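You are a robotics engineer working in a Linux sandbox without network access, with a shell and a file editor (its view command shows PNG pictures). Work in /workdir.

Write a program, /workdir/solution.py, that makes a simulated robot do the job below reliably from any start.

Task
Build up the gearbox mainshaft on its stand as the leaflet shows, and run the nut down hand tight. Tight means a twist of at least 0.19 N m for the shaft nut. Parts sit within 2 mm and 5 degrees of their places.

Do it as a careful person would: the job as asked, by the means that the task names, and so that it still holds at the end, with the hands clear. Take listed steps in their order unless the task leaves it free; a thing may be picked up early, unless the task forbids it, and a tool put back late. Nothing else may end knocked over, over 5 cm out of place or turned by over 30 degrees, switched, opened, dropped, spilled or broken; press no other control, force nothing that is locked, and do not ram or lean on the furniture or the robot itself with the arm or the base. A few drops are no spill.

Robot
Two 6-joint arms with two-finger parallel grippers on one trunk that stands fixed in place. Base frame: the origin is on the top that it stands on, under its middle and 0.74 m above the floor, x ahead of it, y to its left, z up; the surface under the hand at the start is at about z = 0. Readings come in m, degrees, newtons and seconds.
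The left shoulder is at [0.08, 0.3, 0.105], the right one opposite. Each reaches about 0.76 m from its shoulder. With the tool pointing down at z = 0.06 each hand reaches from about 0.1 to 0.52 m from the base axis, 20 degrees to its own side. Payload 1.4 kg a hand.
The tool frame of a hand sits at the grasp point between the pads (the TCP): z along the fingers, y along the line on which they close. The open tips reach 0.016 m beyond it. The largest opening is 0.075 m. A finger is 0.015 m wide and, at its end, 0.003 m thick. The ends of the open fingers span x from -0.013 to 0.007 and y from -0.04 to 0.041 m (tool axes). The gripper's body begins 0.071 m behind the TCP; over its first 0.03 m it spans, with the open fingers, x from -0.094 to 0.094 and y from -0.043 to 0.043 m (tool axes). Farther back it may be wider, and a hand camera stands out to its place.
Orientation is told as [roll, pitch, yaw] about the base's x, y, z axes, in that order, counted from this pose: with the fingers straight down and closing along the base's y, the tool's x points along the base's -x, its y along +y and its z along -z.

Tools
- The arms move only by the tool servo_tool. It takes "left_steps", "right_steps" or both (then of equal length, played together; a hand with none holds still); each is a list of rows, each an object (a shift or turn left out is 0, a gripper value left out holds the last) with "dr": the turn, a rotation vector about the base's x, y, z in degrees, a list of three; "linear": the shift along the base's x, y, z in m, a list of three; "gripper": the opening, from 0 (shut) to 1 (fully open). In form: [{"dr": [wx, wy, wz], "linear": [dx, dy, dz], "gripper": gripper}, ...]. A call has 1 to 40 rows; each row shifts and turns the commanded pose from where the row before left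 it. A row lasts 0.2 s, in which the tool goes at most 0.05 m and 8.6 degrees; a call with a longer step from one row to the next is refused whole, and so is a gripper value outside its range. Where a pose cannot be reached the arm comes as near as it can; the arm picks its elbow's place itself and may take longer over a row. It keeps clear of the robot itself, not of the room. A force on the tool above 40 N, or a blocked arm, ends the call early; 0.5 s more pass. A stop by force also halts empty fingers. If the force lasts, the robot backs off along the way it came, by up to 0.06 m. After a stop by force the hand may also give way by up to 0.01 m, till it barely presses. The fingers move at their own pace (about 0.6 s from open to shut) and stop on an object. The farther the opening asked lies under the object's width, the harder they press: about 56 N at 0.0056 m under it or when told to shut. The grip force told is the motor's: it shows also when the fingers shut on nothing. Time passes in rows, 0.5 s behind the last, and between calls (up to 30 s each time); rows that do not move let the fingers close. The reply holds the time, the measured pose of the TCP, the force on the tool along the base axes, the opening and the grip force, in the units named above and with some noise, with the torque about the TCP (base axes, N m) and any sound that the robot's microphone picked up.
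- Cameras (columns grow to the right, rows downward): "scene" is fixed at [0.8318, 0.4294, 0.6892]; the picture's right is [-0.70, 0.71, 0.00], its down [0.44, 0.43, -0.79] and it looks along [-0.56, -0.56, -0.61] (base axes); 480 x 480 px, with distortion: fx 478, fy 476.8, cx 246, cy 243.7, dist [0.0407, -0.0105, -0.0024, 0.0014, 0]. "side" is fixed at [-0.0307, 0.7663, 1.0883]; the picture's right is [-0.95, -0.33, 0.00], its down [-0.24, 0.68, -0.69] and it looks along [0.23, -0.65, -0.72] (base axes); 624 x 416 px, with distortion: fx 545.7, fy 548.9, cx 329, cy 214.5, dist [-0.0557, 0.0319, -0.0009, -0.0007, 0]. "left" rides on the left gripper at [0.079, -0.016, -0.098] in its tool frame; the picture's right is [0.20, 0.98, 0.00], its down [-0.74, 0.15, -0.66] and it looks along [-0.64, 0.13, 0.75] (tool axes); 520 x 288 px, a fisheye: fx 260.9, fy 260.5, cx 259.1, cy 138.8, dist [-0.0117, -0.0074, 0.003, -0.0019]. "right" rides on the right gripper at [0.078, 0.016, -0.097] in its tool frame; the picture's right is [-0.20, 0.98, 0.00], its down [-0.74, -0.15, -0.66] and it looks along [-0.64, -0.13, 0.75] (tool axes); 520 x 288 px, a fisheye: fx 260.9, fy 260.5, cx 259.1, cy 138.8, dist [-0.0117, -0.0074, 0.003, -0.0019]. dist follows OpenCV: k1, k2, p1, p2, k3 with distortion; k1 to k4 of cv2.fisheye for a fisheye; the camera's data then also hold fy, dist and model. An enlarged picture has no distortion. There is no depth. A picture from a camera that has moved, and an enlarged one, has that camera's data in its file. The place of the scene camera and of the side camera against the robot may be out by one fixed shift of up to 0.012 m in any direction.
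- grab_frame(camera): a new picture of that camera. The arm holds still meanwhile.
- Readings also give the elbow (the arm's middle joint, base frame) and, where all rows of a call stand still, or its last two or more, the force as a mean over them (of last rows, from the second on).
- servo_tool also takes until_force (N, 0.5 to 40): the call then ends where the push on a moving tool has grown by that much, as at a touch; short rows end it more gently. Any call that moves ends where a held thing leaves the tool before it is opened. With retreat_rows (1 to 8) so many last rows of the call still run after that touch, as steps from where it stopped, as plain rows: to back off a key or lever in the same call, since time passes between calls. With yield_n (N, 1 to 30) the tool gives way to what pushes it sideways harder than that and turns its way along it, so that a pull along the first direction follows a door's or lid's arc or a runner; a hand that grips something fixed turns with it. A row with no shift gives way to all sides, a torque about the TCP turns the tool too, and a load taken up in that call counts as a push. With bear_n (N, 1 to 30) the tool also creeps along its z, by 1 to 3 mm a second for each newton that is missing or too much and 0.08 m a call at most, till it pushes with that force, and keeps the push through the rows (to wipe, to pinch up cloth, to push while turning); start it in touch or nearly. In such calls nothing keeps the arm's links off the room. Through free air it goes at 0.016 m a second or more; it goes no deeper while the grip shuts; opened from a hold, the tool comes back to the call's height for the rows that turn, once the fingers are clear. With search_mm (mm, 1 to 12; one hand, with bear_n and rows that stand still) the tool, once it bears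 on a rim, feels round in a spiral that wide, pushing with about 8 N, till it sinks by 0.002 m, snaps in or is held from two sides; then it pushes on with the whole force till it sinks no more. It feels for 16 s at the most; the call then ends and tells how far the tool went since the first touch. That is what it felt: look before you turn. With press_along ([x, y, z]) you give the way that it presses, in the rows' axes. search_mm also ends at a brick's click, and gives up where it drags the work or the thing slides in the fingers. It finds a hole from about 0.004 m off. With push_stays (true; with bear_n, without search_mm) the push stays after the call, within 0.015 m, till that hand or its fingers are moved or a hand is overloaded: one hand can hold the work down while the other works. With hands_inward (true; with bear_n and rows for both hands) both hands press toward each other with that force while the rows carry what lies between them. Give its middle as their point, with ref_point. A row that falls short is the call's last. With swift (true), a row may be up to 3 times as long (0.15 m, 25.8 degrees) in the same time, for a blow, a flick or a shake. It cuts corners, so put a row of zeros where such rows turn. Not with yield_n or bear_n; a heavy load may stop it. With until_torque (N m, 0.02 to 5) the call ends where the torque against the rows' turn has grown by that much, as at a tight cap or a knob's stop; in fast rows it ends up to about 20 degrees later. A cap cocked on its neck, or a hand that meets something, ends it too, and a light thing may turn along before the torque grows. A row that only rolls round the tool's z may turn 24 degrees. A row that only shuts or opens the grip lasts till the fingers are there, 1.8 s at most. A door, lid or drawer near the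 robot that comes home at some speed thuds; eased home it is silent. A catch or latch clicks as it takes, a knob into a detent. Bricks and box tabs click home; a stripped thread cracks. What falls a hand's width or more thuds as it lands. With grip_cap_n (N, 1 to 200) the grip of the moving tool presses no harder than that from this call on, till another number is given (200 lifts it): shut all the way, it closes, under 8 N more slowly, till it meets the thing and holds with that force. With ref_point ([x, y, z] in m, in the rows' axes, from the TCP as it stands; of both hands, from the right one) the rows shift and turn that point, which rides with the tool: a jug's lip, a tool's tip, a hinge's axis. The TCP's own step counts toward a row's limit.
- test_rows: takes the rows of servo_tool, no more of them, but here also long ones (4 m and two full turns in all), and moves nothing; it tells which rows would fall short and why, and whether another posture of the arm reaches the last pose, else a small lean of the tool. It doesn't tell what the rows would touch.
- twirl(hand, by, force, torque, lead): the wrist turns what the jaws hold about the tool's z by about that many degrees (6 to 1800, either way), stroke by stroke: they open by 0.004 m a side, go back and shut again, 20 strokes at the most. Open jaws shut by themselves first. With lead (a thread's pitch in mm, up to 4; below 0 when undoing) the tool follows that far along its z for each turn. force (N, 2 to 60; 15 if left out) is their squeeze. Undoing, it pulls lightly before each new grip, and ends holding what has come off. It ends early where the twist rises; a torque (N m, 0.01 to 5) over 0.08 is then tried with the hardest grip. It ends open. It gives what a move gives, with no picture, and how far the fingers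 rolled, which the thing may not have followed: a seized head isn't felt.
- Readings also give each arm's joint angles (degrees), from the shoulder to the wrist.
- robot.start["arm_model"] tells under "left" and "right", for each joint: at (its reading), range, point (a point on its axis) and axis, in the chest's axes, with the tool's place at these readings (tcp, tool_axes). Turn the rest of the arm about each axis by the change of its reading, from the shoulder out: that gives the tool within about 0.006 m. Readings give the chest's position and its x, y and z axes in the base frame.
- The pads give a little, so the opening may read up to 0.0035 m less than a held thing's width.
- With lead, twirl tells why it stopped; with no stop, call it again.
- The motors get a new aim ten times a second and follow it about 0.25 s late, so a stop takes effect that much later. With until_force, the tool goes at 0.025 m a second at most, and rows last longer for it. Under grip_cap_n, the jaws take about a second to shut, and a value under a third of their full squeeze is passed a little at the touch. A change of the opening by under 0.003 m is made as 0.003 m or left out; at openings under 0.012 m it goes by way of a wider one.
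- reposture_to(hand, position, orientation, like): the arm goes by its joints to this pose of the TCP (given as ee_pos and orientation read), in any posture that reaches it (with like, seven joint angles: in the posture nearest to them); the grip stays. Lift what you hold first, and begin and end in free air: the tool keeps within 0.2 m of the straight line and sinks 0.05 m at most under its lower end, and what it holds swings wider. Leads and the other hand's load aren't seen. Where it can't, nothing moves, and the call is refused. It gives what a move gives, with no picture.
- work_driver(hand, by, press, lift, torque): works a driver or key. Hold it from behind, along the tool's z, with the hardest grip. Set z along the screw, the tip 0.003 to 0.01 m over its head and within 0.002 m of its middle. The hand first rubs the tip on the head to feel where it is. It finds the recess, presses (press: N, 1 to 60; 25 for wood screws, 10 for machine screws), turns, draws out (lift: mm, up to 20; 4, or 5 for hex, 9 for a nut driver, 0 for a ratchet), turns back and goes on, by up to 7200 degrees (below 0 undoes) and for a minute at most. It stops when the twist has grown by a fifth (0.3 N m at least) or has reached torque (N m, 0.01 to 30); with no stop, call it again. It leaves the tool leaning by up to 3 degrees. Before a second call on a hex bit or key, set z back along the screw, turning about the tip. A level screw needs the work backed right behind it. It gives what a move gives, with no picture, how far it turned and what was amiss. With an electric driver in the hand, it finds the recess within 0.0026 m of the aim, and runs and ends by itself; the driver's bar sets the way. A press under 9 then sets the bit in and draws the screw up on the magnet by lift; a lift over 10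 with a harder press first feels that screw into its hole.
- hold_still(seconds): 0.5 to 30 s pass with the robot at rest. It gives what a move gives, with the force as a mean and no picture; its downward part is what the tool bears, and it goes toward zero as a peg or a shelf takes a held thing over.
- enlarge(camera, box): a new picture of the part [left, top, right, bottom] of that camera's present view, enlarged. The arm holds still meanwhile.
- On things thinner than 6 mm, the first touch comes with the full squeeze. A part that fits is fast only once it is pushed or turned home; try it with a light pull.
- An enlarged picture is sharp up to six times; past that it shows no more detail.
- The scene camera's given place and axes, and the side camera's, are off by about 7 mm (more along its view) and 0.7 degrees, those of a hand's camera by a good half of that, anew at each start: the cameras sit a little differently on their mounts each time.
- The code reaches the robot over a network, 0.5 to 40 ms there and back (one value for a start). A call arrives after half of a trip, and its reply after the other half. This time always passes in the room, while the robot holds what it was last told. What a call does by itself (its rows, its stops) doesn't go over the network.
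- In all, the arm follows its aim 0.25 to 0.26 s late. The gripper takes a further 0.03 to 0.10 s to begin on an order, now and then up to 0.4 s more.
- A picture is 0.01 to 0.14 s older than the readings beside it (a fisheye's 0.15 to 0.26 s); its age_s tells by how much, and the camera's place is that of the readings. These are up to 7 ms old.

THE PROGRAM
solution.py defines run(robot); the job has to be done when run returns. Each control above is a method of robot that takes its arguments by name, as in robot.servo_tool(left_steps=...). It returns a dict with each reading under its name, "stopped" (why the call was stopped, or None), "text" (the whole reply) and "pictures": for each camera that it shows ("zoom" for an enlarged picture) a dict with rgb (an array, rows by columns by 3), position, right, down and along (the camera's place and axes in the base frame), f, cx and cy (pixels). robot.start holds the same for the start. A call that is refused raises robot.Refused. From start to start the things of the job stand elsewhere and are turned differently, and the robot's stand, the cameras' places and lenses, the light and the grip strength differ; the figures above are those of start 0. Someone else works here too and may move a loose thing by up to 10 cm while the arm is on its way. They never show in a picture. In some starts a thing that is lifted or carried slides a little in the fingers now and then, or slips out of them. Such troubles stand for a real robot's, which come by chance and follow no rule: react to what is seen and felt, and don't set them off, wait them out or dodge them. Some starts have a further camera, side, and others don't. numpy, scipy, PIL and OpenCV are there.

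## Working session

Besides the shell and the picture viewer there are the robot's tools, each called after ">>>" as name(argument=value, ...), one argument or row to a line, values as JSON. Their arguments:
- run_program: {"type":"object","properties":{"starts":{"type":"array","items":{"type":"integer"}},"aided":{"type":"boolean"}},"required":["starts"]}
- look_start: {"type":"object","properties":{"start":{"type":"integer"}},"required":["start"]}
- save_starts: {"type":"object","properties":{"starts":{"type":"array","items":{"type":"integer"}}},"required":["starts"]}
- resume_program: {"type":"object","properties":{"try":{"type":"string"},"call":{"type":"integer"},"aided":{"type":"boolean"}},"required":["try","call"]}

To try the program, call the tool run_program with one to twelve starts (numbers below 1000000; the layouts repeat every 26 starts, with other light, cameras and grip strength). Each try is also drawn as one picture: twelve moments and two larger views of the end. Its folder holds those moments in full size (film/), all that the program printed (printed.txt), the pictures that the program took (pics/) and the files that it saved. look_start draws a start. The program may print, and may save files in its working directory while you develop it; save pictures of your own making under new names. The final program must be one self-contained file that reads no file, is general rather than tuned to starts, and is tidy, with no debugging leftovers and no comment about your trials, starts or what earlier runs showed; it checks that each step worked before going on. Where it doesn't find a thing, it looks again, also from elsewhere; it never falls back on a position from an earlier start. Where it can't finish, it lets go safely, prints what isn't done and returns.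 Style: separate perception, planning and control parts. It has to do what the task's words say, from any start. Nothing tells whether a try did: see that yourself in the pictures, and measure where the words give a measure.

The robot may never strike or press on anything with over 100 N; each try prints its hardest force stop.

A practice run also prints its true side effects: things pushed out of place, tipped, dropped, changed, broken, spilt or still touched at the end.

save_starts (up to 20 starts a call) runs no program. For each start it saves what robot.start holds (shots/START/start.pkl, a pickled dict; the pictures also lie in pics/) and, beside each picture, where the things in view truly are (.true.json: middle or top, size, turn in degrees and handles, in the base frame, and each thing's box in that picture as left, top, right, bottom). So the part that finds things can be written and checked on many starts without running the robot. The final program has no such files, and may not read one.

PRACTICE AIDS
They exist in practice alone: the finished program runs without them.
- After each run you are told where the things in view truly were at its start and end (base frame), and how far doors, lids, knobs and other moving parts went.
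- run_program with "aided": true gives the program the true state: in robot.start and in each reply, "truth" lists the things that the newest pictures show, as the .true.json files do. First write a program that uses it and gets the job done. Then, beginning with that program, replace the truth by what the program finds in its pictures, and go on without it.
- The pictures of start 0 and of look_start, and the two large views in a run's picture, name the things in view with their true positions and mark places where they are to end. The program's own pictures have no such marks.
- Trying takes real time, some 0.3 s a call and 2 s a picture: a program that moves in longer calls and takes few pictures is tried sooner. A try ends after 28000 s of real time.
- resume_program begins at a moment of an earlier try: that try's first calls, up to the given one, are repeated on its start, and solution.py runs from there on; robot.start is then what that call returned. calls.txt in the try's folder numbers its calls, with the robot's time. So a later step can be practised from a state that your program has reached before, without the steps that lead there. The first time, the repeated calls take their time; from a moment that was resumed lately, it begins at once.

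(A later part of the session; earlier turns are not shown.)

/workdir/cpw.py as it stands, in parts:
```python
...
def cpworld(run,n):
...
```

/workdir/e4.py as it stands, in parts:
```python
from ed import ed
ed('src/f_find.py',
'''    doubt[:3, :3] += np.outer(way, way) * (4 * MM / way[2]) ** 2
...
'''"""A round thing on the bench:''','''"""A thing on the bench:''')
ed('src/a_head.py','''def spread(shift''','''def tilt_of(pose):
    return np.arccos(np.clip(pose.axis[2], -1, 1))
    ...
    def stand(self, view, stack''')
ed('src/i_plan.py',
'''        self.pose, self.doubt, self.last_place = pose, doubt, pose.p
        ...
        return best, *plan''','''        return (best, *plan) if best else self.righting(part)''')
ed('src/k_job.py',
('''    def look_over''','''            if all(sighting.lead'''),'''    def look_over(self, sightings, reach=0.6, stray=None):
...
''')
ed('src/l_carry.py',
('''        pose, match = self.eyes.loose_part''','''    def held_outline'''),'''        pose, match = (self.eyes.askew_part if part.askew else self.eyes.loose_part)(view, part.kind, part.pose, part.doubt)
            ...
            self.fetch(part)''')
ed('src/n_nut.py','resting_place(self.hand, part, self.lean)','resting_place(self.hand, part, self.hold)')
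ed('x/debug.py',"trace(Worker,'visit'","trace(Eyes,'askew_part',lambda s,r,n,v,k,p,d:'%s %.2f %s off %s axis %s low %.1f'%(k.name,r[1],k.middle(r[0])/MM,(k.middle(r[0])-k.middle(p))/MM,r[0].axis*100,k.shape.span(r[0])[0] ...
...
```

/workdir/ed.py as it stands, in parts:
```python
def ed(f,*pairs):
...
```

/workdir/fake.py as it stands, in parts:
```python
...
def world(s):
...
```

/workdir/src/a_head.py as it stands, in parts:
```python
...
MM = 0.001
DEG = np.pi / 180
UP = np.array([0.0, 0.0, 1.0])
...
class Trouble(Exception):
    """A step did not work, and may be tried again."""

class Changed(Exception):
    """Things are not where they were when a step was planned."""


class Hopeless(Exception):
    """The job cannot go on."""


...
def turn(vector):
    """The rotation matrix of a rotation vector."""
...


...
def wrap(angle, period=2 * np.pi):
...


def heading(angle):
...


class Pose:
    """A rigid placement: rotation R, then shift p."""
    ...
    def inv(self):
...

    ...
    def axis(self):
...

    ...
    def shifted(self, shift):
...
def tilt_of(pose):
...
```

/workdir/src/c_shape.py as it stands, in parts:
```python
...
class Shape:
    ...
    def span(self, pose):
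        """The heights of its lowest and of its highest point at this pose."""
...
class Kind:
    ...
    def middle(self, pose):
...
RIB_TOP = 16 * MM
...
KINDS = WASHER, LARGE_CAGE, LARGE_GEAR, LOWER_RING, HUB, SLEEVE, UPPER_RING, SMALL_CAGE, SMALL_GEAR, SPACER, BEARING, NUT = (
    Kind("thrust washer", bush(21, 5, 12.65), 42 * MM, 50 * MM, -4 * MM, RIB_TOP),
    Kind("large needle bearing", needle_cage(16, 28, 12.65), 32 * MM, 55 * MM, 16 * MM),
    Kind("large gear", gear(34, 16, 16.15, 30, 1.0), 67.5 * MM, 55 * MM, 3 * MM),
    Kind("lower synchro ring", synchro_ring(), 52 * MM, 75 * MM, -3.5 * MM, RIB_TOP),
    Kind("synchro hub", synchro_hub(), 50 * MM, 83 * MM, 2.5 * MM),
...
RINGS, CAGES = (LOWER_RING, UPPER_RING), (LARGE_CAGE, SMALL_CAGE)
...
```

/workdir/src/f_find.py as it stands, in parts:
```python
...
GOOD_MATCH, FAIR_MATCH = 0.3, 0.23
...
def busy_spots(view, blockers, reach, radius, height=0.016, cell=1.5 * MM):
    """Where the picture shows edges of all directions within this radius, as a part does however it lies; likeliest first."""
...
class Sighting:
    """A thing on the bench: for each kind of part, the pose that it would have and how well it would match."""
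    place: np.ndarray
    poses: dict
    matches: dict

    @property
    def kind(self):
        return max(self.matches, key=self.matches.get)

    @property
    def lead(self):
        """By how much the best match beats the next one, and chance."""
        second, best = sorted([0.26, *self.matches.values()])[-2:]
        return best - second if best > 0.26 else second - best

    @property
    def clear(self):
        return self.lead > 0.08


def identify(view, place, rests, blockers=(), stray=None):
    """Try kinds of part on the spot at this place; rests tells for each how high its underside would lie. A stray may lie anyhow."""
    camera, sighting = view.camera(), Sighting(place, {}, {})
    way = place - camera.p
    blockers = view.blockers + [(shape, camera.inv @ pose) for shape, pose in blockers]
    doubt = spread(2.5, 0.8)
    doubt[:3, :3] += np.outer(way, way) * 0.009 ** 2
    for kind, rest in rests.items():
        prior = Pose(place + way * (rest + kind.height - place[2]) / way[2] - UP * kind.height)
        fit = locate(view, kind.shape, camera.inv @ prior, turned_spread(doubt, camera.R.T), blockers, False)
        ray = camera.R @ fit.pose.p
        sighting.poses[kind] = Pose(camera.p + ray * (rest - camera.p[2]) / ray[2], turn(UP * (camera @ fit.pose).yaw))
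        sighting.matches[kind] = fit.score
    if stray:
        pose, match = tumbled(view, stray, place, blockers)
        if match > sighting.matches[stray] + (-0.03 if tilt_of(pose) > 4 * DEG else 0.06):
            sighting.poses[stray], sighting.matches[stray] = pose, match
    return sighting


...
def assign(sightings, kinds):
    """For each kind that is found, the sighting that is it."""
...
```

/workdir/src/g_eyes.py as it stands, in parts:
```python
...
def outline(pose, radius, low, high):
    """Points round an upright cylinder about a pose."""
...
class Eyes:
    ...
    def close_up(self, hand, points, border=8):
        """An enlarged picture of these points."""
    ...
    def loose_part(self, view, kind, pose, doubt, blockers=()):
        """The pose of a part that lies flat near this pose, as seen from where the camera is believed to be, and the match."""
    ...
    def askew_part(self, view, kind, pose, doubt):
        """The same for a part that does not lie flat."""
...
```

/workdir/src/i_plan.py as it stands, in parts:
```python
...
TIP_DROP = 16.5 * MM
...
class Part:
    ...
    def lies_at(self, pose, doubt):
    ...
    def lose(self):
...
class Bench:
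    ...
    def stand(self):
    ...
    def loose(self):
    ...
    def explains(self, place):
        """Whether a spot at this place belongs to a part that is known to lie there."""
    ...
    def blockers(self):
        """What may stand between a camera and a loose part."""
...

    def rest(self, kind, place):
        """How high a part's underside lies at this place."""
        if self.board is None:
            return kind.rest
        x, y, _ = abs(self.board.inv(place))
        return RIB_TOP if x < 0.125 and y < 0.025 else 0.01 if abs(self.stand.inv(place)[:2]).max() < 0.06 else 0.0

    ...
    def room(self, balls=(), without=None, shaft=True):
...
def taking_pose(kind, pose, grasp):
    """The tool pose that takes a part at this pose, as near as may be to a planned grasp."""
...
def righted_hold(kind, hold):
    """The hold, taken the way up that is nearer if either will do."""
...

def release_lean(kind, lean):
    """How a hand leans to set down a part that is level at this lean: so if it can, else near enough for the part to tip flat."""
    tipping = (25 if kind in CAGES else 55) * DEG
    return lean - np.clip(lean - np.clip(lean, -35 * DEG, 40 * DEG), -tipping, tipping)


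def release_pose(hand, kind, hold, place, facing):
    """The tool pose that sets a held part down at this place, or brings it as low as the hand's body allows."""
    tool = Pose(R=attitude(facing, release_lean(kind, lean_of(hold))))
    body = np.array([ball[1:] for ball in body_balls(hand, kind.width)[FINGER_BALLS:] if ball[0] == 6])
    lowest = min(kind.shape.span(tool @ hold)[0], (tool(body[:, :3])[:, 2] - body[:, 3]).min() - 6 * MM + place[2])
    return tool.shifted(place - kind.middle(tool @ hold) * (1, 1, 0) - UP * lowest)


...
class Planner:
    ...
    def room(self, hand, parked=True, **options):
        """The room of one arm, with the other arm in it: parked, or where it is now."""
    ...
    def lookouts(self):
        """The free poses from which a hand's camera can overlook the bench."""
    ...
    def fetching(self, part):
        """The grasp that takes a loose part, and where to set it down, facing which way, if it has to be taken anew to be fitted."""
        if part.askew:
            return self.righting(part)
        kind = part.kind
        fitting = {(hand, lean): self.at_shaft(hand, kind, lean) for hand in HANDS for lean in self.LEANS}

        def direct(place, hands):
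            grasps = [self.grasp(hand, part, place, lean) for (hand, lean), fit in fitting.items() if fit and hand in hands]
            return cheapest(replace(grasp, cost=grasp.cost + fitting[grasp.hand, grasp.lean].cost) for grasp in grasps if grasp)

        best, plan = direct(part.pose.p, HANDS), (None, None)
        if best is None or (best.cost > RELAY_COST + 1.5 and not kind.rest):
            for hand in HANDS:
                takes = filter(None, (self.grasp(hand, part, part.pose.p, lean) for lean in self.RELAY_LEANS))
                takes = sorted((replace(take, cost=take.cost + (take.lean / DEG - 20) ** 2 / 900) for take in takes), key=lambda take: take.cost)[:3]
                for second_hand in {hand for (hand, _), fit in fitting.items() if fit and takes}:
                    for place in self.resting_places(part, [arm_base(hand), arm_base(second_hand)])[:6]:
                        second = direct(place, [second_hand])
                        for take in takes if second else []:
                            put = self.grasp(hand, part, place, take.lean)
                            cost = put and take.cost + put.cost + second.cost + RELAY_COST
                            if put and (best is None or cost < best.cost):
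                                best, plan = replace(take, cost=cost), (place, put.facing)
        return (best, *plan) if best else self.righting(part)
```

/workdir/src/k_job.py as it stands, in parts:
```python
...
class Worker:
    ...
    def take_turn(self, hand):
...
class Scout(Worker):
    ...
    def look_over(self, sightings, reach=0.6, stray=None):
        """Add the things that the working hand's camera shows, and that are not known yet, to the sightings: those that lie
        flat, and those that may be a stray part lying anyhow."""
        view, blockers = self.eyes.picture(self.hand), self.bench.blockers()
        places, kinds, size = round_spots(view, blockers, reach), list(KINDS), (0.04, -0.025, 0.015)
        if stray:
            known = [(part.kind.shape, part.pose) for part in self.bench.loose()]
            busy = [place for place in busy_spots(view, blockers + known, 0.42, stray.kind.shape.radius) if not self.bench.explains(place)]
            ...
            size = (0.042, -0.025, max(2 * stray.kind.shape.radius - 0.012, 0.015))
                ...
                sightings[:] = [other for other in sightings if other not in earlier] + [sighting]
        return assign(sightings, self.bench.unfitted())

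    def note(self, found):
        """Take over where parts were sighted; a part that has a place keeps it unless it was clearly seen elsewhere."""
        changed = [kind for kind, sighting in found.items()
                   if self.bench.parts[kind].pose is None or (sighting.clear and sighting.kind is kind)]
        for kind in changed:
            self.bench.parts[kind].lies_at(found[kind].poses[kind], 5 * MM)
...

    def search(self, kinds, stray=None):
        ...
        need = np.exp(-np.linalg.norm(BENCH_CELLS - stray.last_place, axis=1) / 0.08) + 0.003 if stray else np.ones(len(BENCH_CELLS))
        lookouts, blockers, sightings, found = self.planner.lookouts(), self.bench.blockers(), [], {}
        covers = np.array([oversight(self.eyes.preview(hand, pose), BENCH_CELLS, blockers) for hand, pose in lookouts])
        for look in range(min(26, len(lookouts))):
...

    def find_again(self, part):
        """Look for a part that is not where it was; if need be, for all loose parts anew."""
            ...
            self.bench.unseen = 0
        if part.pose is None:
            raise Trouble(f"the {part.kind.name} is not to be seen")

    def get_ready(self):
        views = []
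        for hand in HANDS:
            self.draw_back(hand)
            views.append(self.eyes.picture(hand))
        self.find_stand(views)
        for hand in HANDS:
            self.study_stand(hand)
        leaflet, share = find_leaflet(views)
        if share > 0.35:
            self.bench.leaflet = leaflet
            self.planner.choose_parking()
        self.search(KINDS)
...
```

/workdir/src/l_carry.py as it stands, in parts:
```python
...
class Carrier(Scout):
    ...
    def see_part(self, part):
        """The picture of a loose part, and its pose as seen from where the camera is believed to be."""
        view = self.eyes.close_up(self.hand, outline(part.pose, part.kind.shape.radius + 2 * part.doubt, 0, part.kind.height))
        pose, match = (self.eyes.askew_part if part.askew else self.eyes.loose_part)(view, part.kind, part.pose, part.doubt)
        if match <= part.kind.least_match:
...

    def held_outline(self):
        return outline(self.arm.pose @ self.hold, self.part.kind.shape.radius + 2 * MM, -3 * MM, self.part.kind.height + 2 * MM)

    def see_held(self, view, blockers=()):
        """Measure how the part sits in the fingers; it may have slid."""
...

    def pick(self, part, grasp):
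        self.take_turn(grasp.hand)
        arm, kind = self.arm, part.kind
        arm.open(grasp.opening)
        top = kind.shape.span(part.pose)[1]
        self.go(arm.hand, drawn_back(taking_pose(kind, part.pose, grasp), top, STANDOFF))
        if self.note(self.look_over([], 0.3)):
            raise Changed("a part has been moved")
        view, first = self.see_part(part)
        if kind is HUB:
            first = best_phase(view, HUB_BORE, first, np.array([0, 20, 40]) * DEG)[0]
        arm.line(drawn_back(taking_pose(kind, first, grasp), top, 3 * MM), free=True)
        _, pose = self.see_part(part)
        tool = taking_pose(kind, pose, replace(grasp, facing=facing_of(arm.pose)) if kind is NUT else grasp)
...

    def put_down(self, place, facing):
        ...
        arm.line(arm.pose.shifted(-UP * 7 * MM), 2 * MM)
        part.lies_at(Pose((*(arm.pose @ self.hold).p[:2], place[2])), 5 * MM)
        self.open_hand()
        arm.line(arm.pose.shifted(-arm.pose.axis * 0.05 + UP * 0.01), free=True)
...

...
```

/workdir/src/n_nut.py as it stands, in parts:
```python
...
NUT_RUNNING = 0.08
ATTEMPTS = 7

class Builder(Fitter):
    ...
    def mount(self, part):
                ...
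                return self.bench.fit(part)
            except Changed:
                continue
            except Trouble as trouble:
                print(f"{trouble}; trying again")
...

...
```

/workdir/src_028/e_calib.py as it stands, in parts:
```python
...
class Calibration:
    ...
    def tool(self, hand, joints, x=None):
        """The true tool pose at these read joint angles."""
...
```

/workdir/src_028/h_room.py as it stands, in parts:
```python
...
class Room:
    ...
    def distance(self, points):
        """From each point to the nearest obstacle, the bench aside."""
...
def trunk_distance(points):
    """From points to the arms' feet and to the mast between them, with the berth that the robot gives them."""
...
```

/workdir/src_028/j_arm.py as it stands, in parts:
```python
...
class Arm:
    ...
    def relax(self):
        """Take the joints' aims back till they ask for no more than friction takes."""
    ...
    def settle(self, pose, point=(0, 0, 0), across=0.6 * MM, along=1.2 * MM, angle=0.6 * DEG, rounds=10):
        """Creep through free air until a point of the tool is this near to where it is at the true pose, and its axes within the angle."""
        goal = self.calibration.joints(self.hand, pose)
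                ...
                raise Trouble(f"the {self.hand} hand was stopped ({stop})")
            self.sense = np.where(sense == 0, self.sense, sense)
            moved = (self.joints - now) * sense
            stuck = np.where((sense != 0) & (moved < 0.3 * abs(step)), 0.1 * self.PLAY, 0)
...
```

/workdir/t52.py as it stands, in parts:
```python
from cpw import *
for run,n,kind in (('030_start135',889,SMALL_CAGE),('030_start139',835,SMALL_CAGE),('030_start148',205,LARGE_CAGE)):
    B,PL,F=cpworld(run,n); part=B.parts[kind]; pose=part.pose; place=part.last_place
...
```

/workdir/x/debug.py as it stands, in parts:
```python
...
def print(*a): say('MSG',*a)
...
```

```bash
cd /workdir && cat > p1.py <<'E'
from ed import ed
ed('src/a_head.py',('class Changed(Exception)','class Hopeless'),'')
ed('src/j_arm.py','''            self.sense = np.where(sense == 0, self.sense, sense)
''','''            if (abs(self.aim - self.joints - self.sag) > self.play + 3 * DEG).any():
                self.relax()
                return False
            self.sense = np.where(sense == 0, self.sense, sense)
''','''and its axes within the angle."""''','''and its axes within the angle;
        tells whether it got there. It gives up where the hand is held up."""''')
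ed('src/f_find.py','''    matches: dict
''','''    matches: dict
    looks: int = 1
''','''        if match > sighting.matches[stray] + (-0.03 if tilt_of(pose) > 4 * DEG else 0.06):''',
'''        if is_grounded(stray, pose) and match > sighting.matches[stray] + (-0.03 if tilt_of(pose) > 4 * DEG else 0.06):''',
'''def identify(view''','''def is_grounded(kind, pose):
    """Whether a part at this pose is low enough to rest on the bench, the board or the stand's plate."""
    return kind.shape.span(pose)[0] < RIB_TOP + 6 * MM


def identify(view''')
ed('src/k_job.py',('        if stray:\n            known','        return assign('),'''
        def sighted(place):
            return [other for other in sightings if np.linalg.norm(other.place - place) < 0.035]

        def urgency(place):
            return -sum(other.looks for other in sighted(place)) - np.linalg.norm(place - stray.last_place) / 0.4

        if stray:
            busy = busy_spots(view, blockers + self.bench.loose_blockers(), 0.52, stray.kind.shape.radius)
            places += sorted([place for place in busy if not self.bench.explains(place)][:12], key=urgency, reverse=True)[:5]
            kinds = [kind for kind in KINDS if kind is stray.kind or not (kind in RINGS and stray.kind in RINGS)]
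            size = (0.042, -0.025, max(2 * stray.kind.shape.radius - 0.012, 0.015))
        for place in places:
            earlier = sighted(place)
            if self.bench.explains(place) or any(other.clear for other in earlier):
                continue
            view = self.eyes.close_up(self.hand, outline(Pose(place), *size), 4)
            sighting = identify(view, place, {kind: self.bench.rest(kind, place) for kind in kinds}, blockers, stray and stray.kind)
            for other in earlier:
                other.looks = sighting.looks = other.looks + 1
            if all(sighting.lead > other.lead for other in earlier):
                sightings[:] = [other for other in sightings if other not in earlier] + [sighting]
''',('        changed = [kind for kind','        for kind in changed'),'''        changed = [kind for kind, sighting in found.items() for part in [self.bench.parts[kind]] if part.pose is None or (
            sighting.clear and sighting.kind is kind and np.linalg.norm((sighting.poses[kind].p - part.pose.p)[:2]) > 0.015)]
''','''        lookouts, blockers, sightings, found = self.planner.lookouts(), self.bench.blockers(), [], {}
''','''        lookouts, blockers, sightings, found = self.planner.lookouts(), self.bench.blockers() + self.bench.loose_blockers(), [], {}
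''')
ed('src/i_plan.py','''    def rest(self, kind, place):''','''    def loose_blockers(self):
        return [(part.kind.shape, part.pose) for part in self.loose()]

    def rest(self, kind, place):''',
('def release_lean','def release_pose'),'''def release_lean(kind, lean):
    """How a hand leans to set down a part that is level at this lean: so if it can, else near enough for the part to tip flat.
    A needle bearing that is too far from upright for that is laid on its side."""
    tipping = (25 if kind in CAGES else 55) * DEG
    release = lean - np.clip(lean - np.clip(lean, -35 * DEG, 40 * DEG), -tipping, tipping)
    return release if kind not in CAGES or -42 * DEG < release < 61 * DEG else lean - np.sign(lean) * np.pi / 2


''',"as low as the hand's body allows","as low as the fingertips and the hand's body allow",
'''    lowest = min(kind.shape.span(tool @ hold)[0], (tool(body[:, :3])[:, 2] - body[:, 3]).min() - 6 * MM + place[2])
''','''    lowest = min(kind.shape.span(tool @ hold)[0], place[2] + min(-TIP_DROP, (tool(body[:, :3])[:, 2] - body[:, 3]).min() - 6 * MM))
''')
ed('src/l_carry.py',('        pose, match = (self.eyes.askew_part','    def held_outline'),'''        if not part.askew:
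            pose, match = self.eyes.loose_part(view, kind, part.pose, part.doubt)
            if match > kind.least_match:
                part.lies_at(Pose((*pose.p[:2], part.pose.p[2]), turn(UP * pose.yaw)), 1.5 * MM)
                return view, pose
        pose, match = self.eyes.askew_part(view, kind, part.pose, part.doubt)
        if match <= max(kind.least_match, GOOD_MATCH) or not is_grounded(kind, pose):
            part.lose()
            raise Trouble(f"the {kind.name} is not where it was")
        part.lies_at(pose, 1.5 * MM)
        return view, pose

''','''        view = self.eyes.close_up(self.hand, outline(part.pose, part.kind.shape.radius + 2 * part.doubt, 0, part.kind.height))
''','''        kind = part.kind
        view = self.eyes.close_up(self.hand, outline(part.pose, kind.shape.radius + 2 * part.doubt, 0, kind.height))
''','''    def pick(self, part, grasp):
        self.take_turn(grasp.hand)
        arm, kind = self.arm, part.kind
''','''    def pick(self, part, grasp):
        """Take a loose part, unless it is seen that things no longer lie as they did when the grasp was planned."""
        self.take_turn(grasp.hand)
        arm, kind, askew = self.arm, part.kind, part.askew
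''','''            raise Changed("a part has been moved")
        view, first = self.see_part(part)
''','''            return
        view, first = self.see_part(part)
        if part.askew != askew:
            return
''','''        part.lies_at(Pose((*(arm.pose @ self.hold).p[:2], place[2])), 5 * MM)
''','''        pose = arm.pose @ self.hold
        part.lies_at(pose if tilt_of(pose) > 70 * DEG else Pose((*pose.p[:2], place[2])), 5 * MM)
''',('        if part.pose is None:\n            self.find_again',None),'''        if part.pose is None:
            self.find_again(part)
        for _ in range(6):
            grasp, place, facing = self.planner.fetching(part)
            try:
                self.pick(part, grasp)
            except Trouble:
                part.failed.append(grasp)
                raise
            if self.part and place is None:
                return self.see_held(self.eyes.close_up(self.hand, self.held_outline()))
            if self.part:
                self.put_down(place, facing)
        raise Trouble(f"the {part.kind.name} is not got into the hand")
''')
ed('src/n_nut.py','''            except Changed:
                continue
''','','ATTEMPTS = 7','ATTEMPTS = 8')
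E
python3 p1.py && python3 build.py x/debug.py x/inject.py && cat > t57.py <<'E'
from cpw import *
from fake import world
import time
for run,n,kind in (('030_start139',835,SMALL_CAGE),('030_start148',205,LARGE_CAGE)):
    B,PL,F=cpworld(run,n); part=B.parts[kind]; P=part.pose; t=time.time()
    g,pl,f=PL.fetching(part); h=righted_hold(kind,taking_pose(kind,P,g).inv@P); tool=release_pose(g.hand,kind,h,pl,f); print(g,pl,f/DEG,tilt_of(tool@h)/DEG,time.time()-t)
    part.lies_at(tool@h,.005); print(PL.fetching(part))
rng=np.random.default_rng(2); tot=bad=0
for s in range(26):
    B,PL=world(s); row=[]
    if B.leaflet is None: continue
    for k in range(4):
        kind=CAGES[k%2]; part=B.parts[kind]; old=part.pose
        if old is None: continue
        for _ in range(300):
            m=B.stand.p+heading(rng.uniform(0,7))*rng.uniform(.07,.25)
            if B.room(without=part).distance(m+UP*.003)>kind.shape.radius+.001 and trunk_distance(m)>.02: break
        P=Pose(R=turn(UP*rng.uniform(0,7))@turn((0,89.9*DEG,0))); P=P.shifted(m-kind.middle(P)*(1,1,0)-UP*kind.shape.span(P)[0]); part.lies_at(P,.005)
        tot+=1
        try:
            g,pl,f=PL.fetching(part); h=righted_hold(kind,taking_pose(kind,P,g).inv@P); tool=release_pose(g.hand,kind,h,pl,f)
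            row.append('%s l%.0f t%.0f c%.1f'%(g.hand[0],g.lean/DEG,tilt_of(tool@h)/DEG,g.cost))
        except Trouble: bad+=1; row.append('NONE %s ax%.0f gap%.0f'%(np.round(m[:2],2),wrap(np.arctan2(*P.axis[1::-1]),np.pi)/DEG,(B.room(without=part).distance(m+UP*.003)-kind.shape.radius)/MM))
        part.lies_at(old,.005)
    print(s,' | '.join(row),flush=True)
print(bad,tot)
E
timeout 560 python3 t57.py
```

```text
2794 lines
Grasp(hand='right', facing=np.float64(0.3966290275843794), lean=np.float64(0.2617993877991494), cost=np.float64(4.487388234323111), opening=np.float64(0.0431), depth=np.float64(0.007)) [ 0.33 -0.33  0.  ] -6.340191745909859 90.0 0.32544636726379395
(Grasp(hand='right', facing=np.float64(6.172528086005691), lean=np.float64(0.5235987755982988), cost=np.float64(0.9031263679758355), opening=np.float64(0.0431), depth=np.float64(0.007)), array([ 0.33, -0.33,  0.  ]), np.float64(-1.419654160169642))
Grasp(hand='right', facing=np.float64(0.437847681637781), lean=np.float64(0.3490658503988659), cost=np.float64(4.129115545428679), opening=np.float64(0.0471), depth=np.float64(0.007)) [ 0.36 -0.27  0.  ] 5.710593137499701 90.0 0.41679930686950684
(Grasp(hand='right', facing=np.float64(0.09966865249116319), lean=np.float64(0.5235987755982988), cost=np.float64(1.6531263679758355), opening=np.float64(0.0471), depth=np.float64(0.004)), array([ 0.33, -0.27,  0.  ]), np.float64(-1.1983397178218504))
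0 r l-25 t25 c2.1 | l l35 t20 c3.3 | r l-15 t25 c13.1 | r l-25 t25 c2.0
1 l l40 t15 c0.7 | r l40 t15 c1.2 | r l40 t15 c1.0 | r l40 t15 c1.0
2 r l0 t90 c3.5 | r l-25 t25 c1.9 | NONE [ 0.2  -0.24] ax40 gap19 | r l35 t20 c1.5
3 r l-25 t25 c2.0 | l l40 t15 c1.2 | r l35 t20 c3.7 | r l25 t25 c3.7
4 r l25 t25 c1.0 | r l-25 t25 c1.9 | l l40 t15 c1.7 | l l25 t25 c3.0
5 r l40 t15 c1.9 | l l35 t20 c1.0 | r l30 t25 c7.7 | r l35 t20 c0.8
6 l l-20 t25 c4.2 | l l40 t15 c0.7 | r l40 t15 c1.3 | r l-35 t15 c2.2
7 r l20 t90 c7.9 | l l40 t15 c2.1 | r l10 t90 c3.7 | r l40 t15 c1.5
8 r l30 t25 c6.2 | l l40 t15 c2.5 | r l30 t25 c1.5 | r l-30 t20 c2.3
9 r l35 t20 c1.4 | r l25 t25 c3.1 | l l35 t20 c0.8 | r l40 t15 c1.1
10 r l25 t25 c1.1 | r l40 t15 c2.6 | r l40 t15 c1.0 | l l40 t15 c0.8
11 r l40 t15 c2.2 | r l30 t25 c0.9 | l l30 t25 c5.0 | r l35 t20 c3.2
12 NONE [0.37 0.01] ax67 gap11 | l l40 t15 c1.9 | l l25 t25 c3.9 | r l35 t20 c1.3
13 r l30 t25 c2.3 | r l0 t90 c5.5 | r l40 t15 c0.9 | r l35 t20 c1.3
14 l l40 t15 c0.9 | r l35 t20 c1.8 | l l35 t20 c1.2 | l l25 t25 c1.3
15 l l40 t15 c1.0 | r l35 t20 c4.3 | l l40 t15 c0.8 | l l35 t20 c0.9
16 r l40 t15 c1.1 | r l40 t15 c0.9 | l l25 t25 c1.3 | r l25 t25 c3.3
18 r l-10 t25 c4.6 | l l35 t20 c5.9 | r l20 t90 c6.4 | l l35 t20 c2.2
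19 r l35 t20 c1.8 | r l40 t15 c0.8 | r l0 t90 c3.4 | r l25 t25 c1.2
20 NONE [ 0.07 -0.16] ax-49 gap4 | l l35 t20 c1.8 | r l35 t20 c1.9 | r l0 t90 c4.8
21 r l-25 t25 c2.2 | r l40 t15 c2.2 | l l-25 t25 c4.2 | l l35 t20 c2.5
22 r l40 t15 c0.8 | r l40 t15 c0.7 | l l40 t15 c0.8 | r l35 t20 c0.9
23 r l25 t25 c2.2 | r l40 t15 c0.9 | r l35 t20 c1.2 | l l40 t15 c1.7
24 r l35 t20 c1.4 | l l30 t25 c4.5 | r l35 t20 c1.5 | r l40 t15 c1.0
25 r l5 t90 c4.6 | r l35 t20 c1.2 | r l40 t15 c1.4 | r l40 t15 c5.9
3 100
```

>>> run_program(
  starts=[156,161,163,165,173,174,180,170],
)

```text
start 156: the program ran to its end; ended at 211 s after 132 calls; force stops 0; side effects: none; picture: runs/031_start156/film.png
truly, at the start (base frame, m): thrust washer middle [0.238, 0.092, 0.019], turned -89.0 degrees; large needle bearing middle [0.383, -0.3, 0.014], turned 83.0 degrees; large gear middle [0.467, 0.248, 0.014], turned 52.0 degrees; synchro ring middle [0.24, 0.007, 0.02], turned -89.0 degrees; synchro hub middle [0.148, -0.418, 0.008], turned 106.0 degrees; selector sleeve middle [0.389, 0.028, 0.012], turned 173.0 degrees; synchro ring middle [0.242, -0.078, 0.02], turned -89.0 degrees; small needle bearing middle [0.417, -0.136, 0.013], turned -39.0 degrees; small gear middle [0.402, -0.405, 0.013], turned -116.0 degrees; spacer middle [0.258, -0.319, 0.006], turned -91.0 degrees; ball bearing middle [0.167, -0.312, 0.007], turned 134.0 degrees; shaft nut middle [0.121, 0.077, 0.008], turned -107.0 degrees; leaflet middle [0.61, -0.203, 0.133], turned -100.0 degrees; parts board middle [0.24, 0.007, 0.008], turned -89.0 degrees
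truly, at the end (base frame, m): thrust washer middle [0.271, 0.043, 0.011], turned -103.0 degrees; large needle bearing middle [0.383, -0.3, 0.014], turned 83.0 degrees; large gear middle [0.467, 0.248, 0.014], turned 52.0 degrees; synchro ring middle [0.24, 0.007, 0.02], turned -89.0 degrees; synchro hub middle [0.148, -0.418, 0.008], turned 106.0 degrees; selector sleeve middle [0.389, 0.028, 0.012], turned 173.0 degrees; synchro ring middle [0.242, -0.078, 0.02], turned -89.0 degrees; small needle bearing middle [0.417, -0.136, 0.013], turned -39.0 degrees; small gear middle [0.402, -0.405, 0.013], turned -116.0 degrees; spacer middle [0.258, -0.319, 0.006], turned -91.0 degrees; ball bearing middle [0.167, -0.312, 0.007], turned 134.0 degrees; shaft nut middle [0.121, 0.077, 0.008], turned -107.0 degrees
#123 the thrust washer cannot be reached; trying again
#124 the thrust washer cannot be reached; trying again
#125 the thrust washer cannot be reached; trying again
#126 the thrust washer cannot be reached; trying again
#127 the thrust washer cannot be reached; trying again
#128 the thrust washer cannot be reached; trying again
#129 the thrust washer cannot be reached; trying again
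#130 Stopped: the thrust washer could not be fitted. Not fitted: thrust washer, large needle bearing, large gear, lower synchro ring, synchro hub, selector sleeve, upper synchro ring, small needle bearing, small gear, spacer, ball bearing, shaft nut.
cpu 96

start 161: the program ran to its end; ended at 1646 s after 1531 calls; force stops 0; side effects: none; picture: runs/031_start161/film.png
truly, at the start (base frame, m): thrust washer middle [0.119, 0.08, 0.019], turned -93.0 degrees; large needle bearing middle [0.281, -0.338, 0.014], turned -93.0 degrees; large gear middle [0.351, -0.029, 0.014], turned 39.0 degrees; synchro ring middle [0.115, -0.005, 0.02], turned -93.0 degrees; synchro hub middle [0.417, -0.499, 0.008], turned 137.0 degrees; selector sleeve middle [0.439, -0.208, 0.012], turned -158.0 degrees; synchro ring middle [0.11, -0.09, 0.02], turned -93.0 degrees; small needle bearing middle [0.158, -0.273, 0.013], turned -165.0 degrees; small gear middle [0.437, -0.382, 0.013], turned -84.0 degrees; spacer middle [0.409, -0.292, 0.006], turned 119.0 degrees; ball bearing middle [0.296, -0.605, 0.007], turned 113.0 degrees; shaft nut middle [0.426, 0.082, 0.008], turned -102.0 degrees; leaflet middle [0.607, -0.19, 0.133], turned -93.0 degrees; parts board middle [0.115, -0.005, 0.008], turned -93.0 degrees
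truly, at the end (base frame, m): thrust washer middle [0.3, -0.2, 0.053], turned -85.0 degrees; large needle bearing middle [0.3, -0.2, 0.069], turned -172.0 degrees; large gear middle [0.3, -0.2, 0.069], turned 18.0 degrees; synchro ring middle [0.3, -0.2, 0.079], turned -151.0 degrees; synchro hub middle [0.3, -0.2, 0.091], turned 150.0 degrees; selector sleeve middle [0.3, -0.2, 0.09], turned -171.0 degrees; synchro ring middle [0.3, -0.2, 0.103], turned -126.0 degrees; small needle bearing middle [0.3, -0.2, 0.112], turned 20.0 degrees; small gear middle [0.3, -0.2, 0.112], turned -50.0 degrees; spacer middle [0.3, -0.2, 0.131], turned 140.0 degrees; ball bearing middle [0.3, -0.2, 0.144], turned -173.0 degrees; shaft nut middle [0.3, -0.2, 0.16], turned 162.0 degrees
#1529 The mainshaft is built up and its nut is tight.
cpu 247

start 163: the program ran to its end; ended at 732 s after 676 calls; force stops 0; side effects: none; picture: runs/031_start163/film.png
truly, at the start (base frame, m): thrust washer middle [0.233, 0.128, 0.019], turned -119.0 degrees; large needle bearing middle [0.391, -0.244, 0.014], turned -27.0 degrees; large gear middle [0.407, -0.009, 0.014], turned -42.0 degrees; synchro ring middle [0.192, 0.053, 0.02], turned -119.0 degrees; synchro hub middle [0.423, -0.131, 0.008], turned 164.0 degrees; selector sleeve middle [0.421, 0.215, 0.012], turned -155.0 degrees; synchro ring middle [0.152, -0.022, 0.02], turned -119.0 degrees; small needle bearing middle [0.379, -0.433, 0.013], turned -137.0 degrees; small gear middle [0.258, -0.255, 0.013], turned -106.0 degrees; spacer middle [0.101, -0.182, 0.006], turned 97.0 degrees; ball bearing middle [0.25, -0.344, 0.007], turned 65.0 degrees; shaft nut middle [0.421, 0.074, 0.008], turned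 -92.0 degrees; leaflet middle [0.575, -0.059, 0.133], turned -91.0 degrees; parts board middle [0.192, 0.053, 0.008], turned -119.0 degrees
truly, at the end (base frame, m): thrust washer middle [0.3, -0.1, 0.053], turned -148.0 degrees; large needle bearing middle [0.3, -0.1, 0.069], turned -88.0 degrees; large gear middle [0.3, -0.1, 0.069], turned -28.0 degrees; synchro ring middle [0.3, -0.1, 0.079], turned -57.0 degrees; synchro hub middle [0.3, -0.1, 0.091], turned 150.0 degrees; selector sleeve middle [0.3, -0.1, 0.09], turned 169.0 degrees; synchro ring middle [0.165, -0.067, 0.009], turned -44.0 degrees; small needle bearing middle [0.379, -0.433, 0.013], turned -137.0 degrees; small gear middle [0.258, -0.255, 0.013], turned -106.0 degrees; spacer middle [0.101, -0.182, 0.006], turned 97.0 degrees; ball bearing middle [0.25, -0.344, 0.007], turned 65.0 degrees; shaft nut middle [0.421, 0.074, 0.008], turned -92.0 degrees
#285 the right hand was stopped (stopped in row 8 (right hand): the held thing left the tool; the commanded pose is now the measured one); trying again
#667 the upper synchro ring cannot be reached; trying again
#668 the upper synchro ring cannot be reached; trying again
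#669 the upper synchro ring cannot be reached; trying again
#670 the upper synchro ring cannot be reached; trying again
#671 the upper synchro ring cannot be reached; trying again
#672 the upper synchro ring cannot be reached; trying again
#673 the upper synchro ring cannot be reached; trying again
#674 Stopped: the upper synchro ring could not be fitted. Not fitted: upper synchro ring, small needle bearing, small gear, spacer, ball bearing, shaft nut.
cpu 170

start 165: the program ran to its end; ended at 1733 s after 1604 calls; force stops 0; side effects: none; picture: runs/031_start165/film.png
truly, at the start (base frame, m): thrust washer middle [0.204, 0.189, 0.019], turned -117.0 degrees; large needle bearing middle [0.182, -0.145, 0.014], turned -8.0 degrees; large gear middle [0.377, -0.249, 0.014], turned 166.0 degrees; synchro ring middle [0.165, 0.114, 0.02], turned -117.0 degrees; synchro hub middle [0.166, -0.075, 0.008], turned 36.0 degrees; selector sleeve middle [0.368, 0.118, 0.012], turned 160.0 degrees; synchro ring middle [0.126, 0.038, 0.02], turned -117.0 degrees; small needle bearing middle [0.398, -0.055, 0.013], turned -7.0 degrees; small gear middle [0.272, -0.248, 0.013], turned -105.0 degrees; spacer middle [0.113, -0.176, 0.006], turned 151.0 degrees; ball bearing middle [0.119, -0.406, 0.007], turned 153.0 degrees; shaft nut middle [0.163, 0.313, 0.008], turned -98.0 degrees; leaflet middle [0.592, -0.199, 0.133], turned -104.0 degrees; parts board middle [0.165, 0.114, 0.008], turned -117.0 degrees
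truly, at the end (base frame, m): thrust washer middle [0.3, -0.1, 0.053], turned -148.0 degrees; large needle bearing middle [0.3, -0.1, 0.069], turned 9.0 degrees; large gear middle [0.3, -0.1, 0.069], turned -163.0 degrees; synchro ring middle [0.3, -0.1, 0.079], turned -179.0 degrees; synchro hub middle [0.3, -0.1, 0.091], turned 30.0 degrees; selector sleeve middle [0.3, -0.1, 0.09], turned 130.0 degrees; synchro ring middle [0.3, -0.1, 0.103], turned -148.0 degrees; small needle bearing middle [0.3, -0.1, 0.112], turned 167.0 degrees; small gear middle [0.3, -0.1, 0.112], turned -62.0 degrees; spacer middle [0.3, -0.1, 0.131], turned 159.0 degrees; ball bearing middle [0.3, -0.1, 0.144], turned -167.0 degrees; shaft nut middle [0.3, -0.1, 0.16], turned 119.0 degrees; parts board middle [0.165, 0.114, 0.008], turned -117.0 degrees
#1602 The mainshaft is built up and its nut is tight.
cpu 254

start 173: the program ran to its end; ended at 1636 s after 1505 calls; force stops 0; side effects: none; picture: runs/031_start173/film.png
truly, at the start (base frame, m): thrust washer middle [0.243, 0.162, 0.019], turned -93.0 degrees; large needle bearing middle [0.394, -0.564, 0.014], turned 164.0 degrees; large gear middle [0.134, 0.102, 0.014], turned 36.0 degrees; synchro ring middle [0.239, 0.078, 0.02], turned -93.0 degrees; synchro hub middle [0.404, -0.279, 0.008], turned -10.0 degrees; selector sleeve middle [0.172, -0.119, 0.012], turned -119.0 degrees; synchro ring middle [0.235, -0.007, 0.02], turned -93.0 degrees; small needle bearing middle [0.145, -0.394, 0.013], turned -132.0 degrees; small gear middle [0.258, -0.363, 0.013], turned -125.0 degrees; spacer middle [0.301, -0.448, 0.006], turned -10.0 degrees; ball bearing middle [0.318, -0.565, 0.007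], turned 64.0 degrees; shaft nut middle [0.349, -0.046, 0.008], turned 116.0 degrees; parts board middle [0.239, 0.078, 0.008], turned -93.0 degrees
truly, at the end (base frame, m): thrust washer middle [0.3, -0.2, 0.053], turned -106.0 degrees; large needle bearing middle [0.3, -0.2, 0.069], turned 131.0 degrees; large gear middle [0.3, -0.2, 0.069], turned -20.0 degrees; synchro ring middle [0.3, -0.2, 0.079], turned -75.0 degrees; synchro hub middle [0.3, -0.2, 0.091], turned 30.0 degrees; selector sleeve middle [0.3, -0.2, 0.09], turned -130.0 degrees; synchro ring middle [0.3, -0.2, 0.103], turned -152.0 degrees; small needle bearing middle [0.3, -0.2, 0.112], turned -53.0 degrees; small gear middle [0.3, -0.2, 0.112], turned -64.0 degrees; spacer middle [0.3, -0.2, 0.131], turned 43.0 degrees; ball bearing middle [0.3, -0.2, 0.144], turned 133.0 degrees; shaft nut middle [0.3, -0.2, 0.16], turned 40.0 degrees
#223 the large needle bearing is not where it was; trying again
#412 the fingers did not close on the lower synchro ring; trying again
#725 the small needle bearing is not where it was; trying again
#1503 The mainshaft is built up and its nut is tight.
cpu 254

start 174: the program ran to its end; ended at 1376 s after 1536 calls; force stops 0; side effects: none; picture: runs/031_start174/film.png
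truly, at the start (base frame, m): thrust washer middle [0.125, 0.093, 0.019], turned -79.0 degrees; large needle bearing middle [0.422, -0.113, 0.014], turned 49.0 degrees; large gear middle [0.326, -0.026, 0.014], turned 6.0 degrees; synchro ring middle [0.142, 0.009, 0.02], turned -79.0 degrees; synchro hub middle [0.42, -0.186, 0.008], turned -74.0 degrees; selector sleeve middle [0.42, 0.117, 0.012], turned -59.0 degrees; synchro ring middle [0.159, -0.074, 0.02], turned -79.0 degrees; small needle bearing middle [0.298, -0.316, 0.013], turned -160.0 degrees; small gear middle [0.24, -0.4, 0.013], turned -69.0 degrees; spacer middle [0.256, -0.532, 0.006], turned -83.0 degrees; ball bearing middle [0.194, -0.294, 0.007], turned 28.0 degrees; shaft nut middle [0.31, 0.322, 0.008], turned -69.0 degrees; leaflet middle [0.613, -0.068, 0.133], turned -80.0 degrees; parts board middle [0.142, 0.009, 0.008], turned -79.0 degrees
truly, at the end (base frame, m): thrust washer middle [0.3, -0.15, 0.053], turned -159.0 degrees; large needle bearing middle [0.357, -0.267, 0.016], turned -84.0 degrees; large gear middle [0.326, -0.026, 0.014], turned 6.0 degrees; synchro ring middle [0.142, 0.009, 0.02], turned -79.0 degrees; synchro hub middle [0.42, -0.186, 0.008], turned -74.0 degrees; selector sleeve middle [0.42, 0.117, 0.012], turned -59.0 degrees; synchro ring middle [0.159, -0.074, 0.02], turned -79.0 degrees; small needle bearing middle [0.298, -0.316, 0.013], turned -160.0 degrees; small gear middle [0.24, -0.4, 0.013], turned -69.0 degrees; spacer middle [0.256, -0.532, 0.006], turned -83.0 degrees; ball bearing middle [0.194, -0.294, 0.007], turned 28.0 degrees; shaft nut middle [0.31, 0.322, 0.008], turned -69.0 degrees
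#431 the large needle bearing is not got into the hand; trying again
#613 the large needle bearing is not got into the hand; trying again
#802 the large needle bearing is not got into the hand; trying again
#984 the large needle bearing is not got into the hand; trying again
#1164 the large needle bearing is not got into the hand; trying again
#1353 the large needle bearing is not got into the hand; trying again
#1533 the large needle bearing is not got into the hand; trying again
#1534 Stopped: the large needle bearing could not be fitted. Not fitted: large needle bearing, large gear, lower synchro ring, synchro hub, selector sleeve, upper synchro ring, small needle bearing, small gear, spacer, ball bearing, shaft nut.
cpu 157

start 180: the program ran to its end; ended at 1131 s after 920 calls; force stops 1, the hardest at 43 N; side effects: none; picture: runs/031_start180/film.png
truly, at the start (base frame, m): thrust washer middle [0.239, 0.157, 0.019], turned -94.0 degrees; large needle bearing middle [0.182, -0.398, 0.014], turned 33.0 degrees; large gear middle [0.128, -0.027, 0.014], turned 103.0 degrees; synchro ring middle [0.232, 0.072, 0.02], turned -94.0 degrees; synchro hub middle [0.396, -0.026, 0.008], turned 169.0 degrees; selector sleeve middle [0.311, 0.261, 0.012], turned 177.0 degrees; synchro ring middle [0.226, -0.013, 0.02], turned -94.0 degrees; small needle bearing middle [0.363, -0.249, 0.013], turned -35.0 degrees; small gear middle [0.196, -0.296, 0.013], turned -105.0 degrees; spacer middle [0.108, -0.159, 0.006], turned 169.0 degrees; ball bearing middle [0.266, -0.552, 0.007], turned -61.0 degrees; shaft nut middle [0.324, -0.043, 0.008], turned 178.0 degrees; leaflet middle [0.615, -0.209, 0.133], turned -87.0 degrees; parts board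 middle [0.232, 0.072, 0.008], turned -94.0 degrees
truly, at the end (base frame, m): thrust washer middle [0.3, -0.15, 0.053], turned -74.0 degrees; large needle bearing middle [0.3, -0.15, 0.069], turned 106.0 degrees; large gear middle [0.3, -0.15, 0.069], turned 58.0 degrees; synchro ring middle [0.3, -0.15, 0.079], turned 124.0 degrees; synchro hub middle [0.3, -0.15, 0.091], turned 150.0 degrees; selector sleeve middle [0.3, -0.15, 0.09], turned 110.0 degrees; synchro ring middle [0.284, -0.021, 0.008], turned 171.0 degrees; small needle bearing middle [0.363, -0.249, 0.013], turned -35.0 degrees; small gear middle [0.196, -0.296, 0.013], turned -105.0 degrees; spacer middle [0.108, -0.159, 0.006], turned 169.0 degrees; ball bearing middle [0.266, -0.552, 0.007], turned -61.0 degrees; shaft nut middle [0.324, -0.042, 0.008], turned 178.0 degrees
#442 the fingers did not close on the lower synchro ring; trying again
#450 the lower synchro ring is not where it was; trying again
#744 the right arm was stopped on its way (stopped in row 30 (right hand): the held thing left the tool; the commanded pose is now the measured one); trying again
#911 the upper synchro ring cannot be reached; trying again
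#912 the upper synchro ring cannot be reached; trying again
#913 the upper synchro ring cannot be reached; trying again
#914 the upper synchro ring cannot be reached; trying again
#915 the upper synchro ring cannot be reached; trying again
#916 the upper synchro ring cannot be reached; trying again
#917 the upper synchro ring cannot be reached; trying again
#918 Stopped: the upper synchro ring could not be fitted. Not fitted: upper synchro ring, small needle bearing, small gear, spacer, ball bearing, shaft nut.
cpu 405

start 170: the program ran to its end; ended at 331 s after 277 calls; force stops 0; side effects: none; picture: runs/031_start170/film.png
truly, at the start (base frame, m): thrust washer middle [0.253, 0.225, 0.019], turned -65.0 degrees; large needle bearing middle [0.158, -0.079, 0.014], turned 55.0 degrees; large gear middle [0.29, -0.263, 0.014], turned 99.0 degrees; synchro ring middle [0.288, 0.148, 0.02], turned -65.0 degrees; synchro hub middle [0.412, -0.383, 0.008], turned 97.0 degrees; selector sleeve middle [0.505, 0.223, 0.012], turned -68.0 degrees; synchro ring middle [0.323, 0.07, 0.02], turned -65.0 degrees; small needle bearing middle [0.45, -0.105, 0.013], turned 165.0 degrees; small gear middle [0.267, -0.357, 0.013], turned -100.0 degrees; spacer middle [0.084, -0.169, 0.006], turned -20.0 degrees; ball bearing middle [0.164, -0.447, 0.007], turned -120.0 degrees; shaft nut middle [0.138, 0.136, 0.008], turned 41.0 degrees; parts board middle [0.288, 0.148, 0.008], turned -65.0 degrees; leaflet middle [0.606, -0.049, 0.133], turned -86.0 degrees
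truly, at the end (base frame, m): thrust washer middle [0.3, -0.1, 0.053], turned -133.0 degrees; large needle bearing middle [0.013, -0.064, 0.016], turned 165.0 degrees; large gear middle [0.29, -0.263, 0.014], turned 99.0 degrees; synchro ring middle [0.288, 0.147, 0.02], turned -65.0 degrees; synchro hub middle [0.412, -0.383, 0.008], turned 97.0 degrees; selector sleeve middle [0.505, 0.223, 0.012], turned -68.0 degrees; synchro ring middle [0.323, 0.07, 0.02], turned -65.0 degrees; small needle bearing middle [0.45, -0.105, 0.013], turned 165.0 degrees; small gear middle [0.267, -0.357, 0.013], turned -100.0 degrees; spacer middle [0.084, -0.169, 0.006], turned -20.0 degrees; ball bearing middle [0.164, -0.447, 0.007], turned -120.0 degrees; shaft nut middle [0.138, 0.136, 0.008], turned 41.0 degrees; parts board middle [0.288, 0.147, 0.008], turned -65.0 degrees
#268 the large needle bearing cannot be reached; trying again
#269 the large needle bearing cannot be reached; trying again
#270 the large needle bearing cannot be reached; trying again
#271 the large needle bearing cannot be reached; trying again
#272 the large needle bearing cannot be reached; trying again
#273 the large needle bearing cannot be reached; trying again
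#274 the large needle bearing cannot be reached; trying again
#275 Stopped: the large needle bearing could not be fitted. Not fitted: large needle bearing, large gear, lower synchro ring, synchro hub, selector sleeve, upper synchro ring, small needle bearing, small gear, spacer, ball bearing, shaft nut.
cpu 89
```

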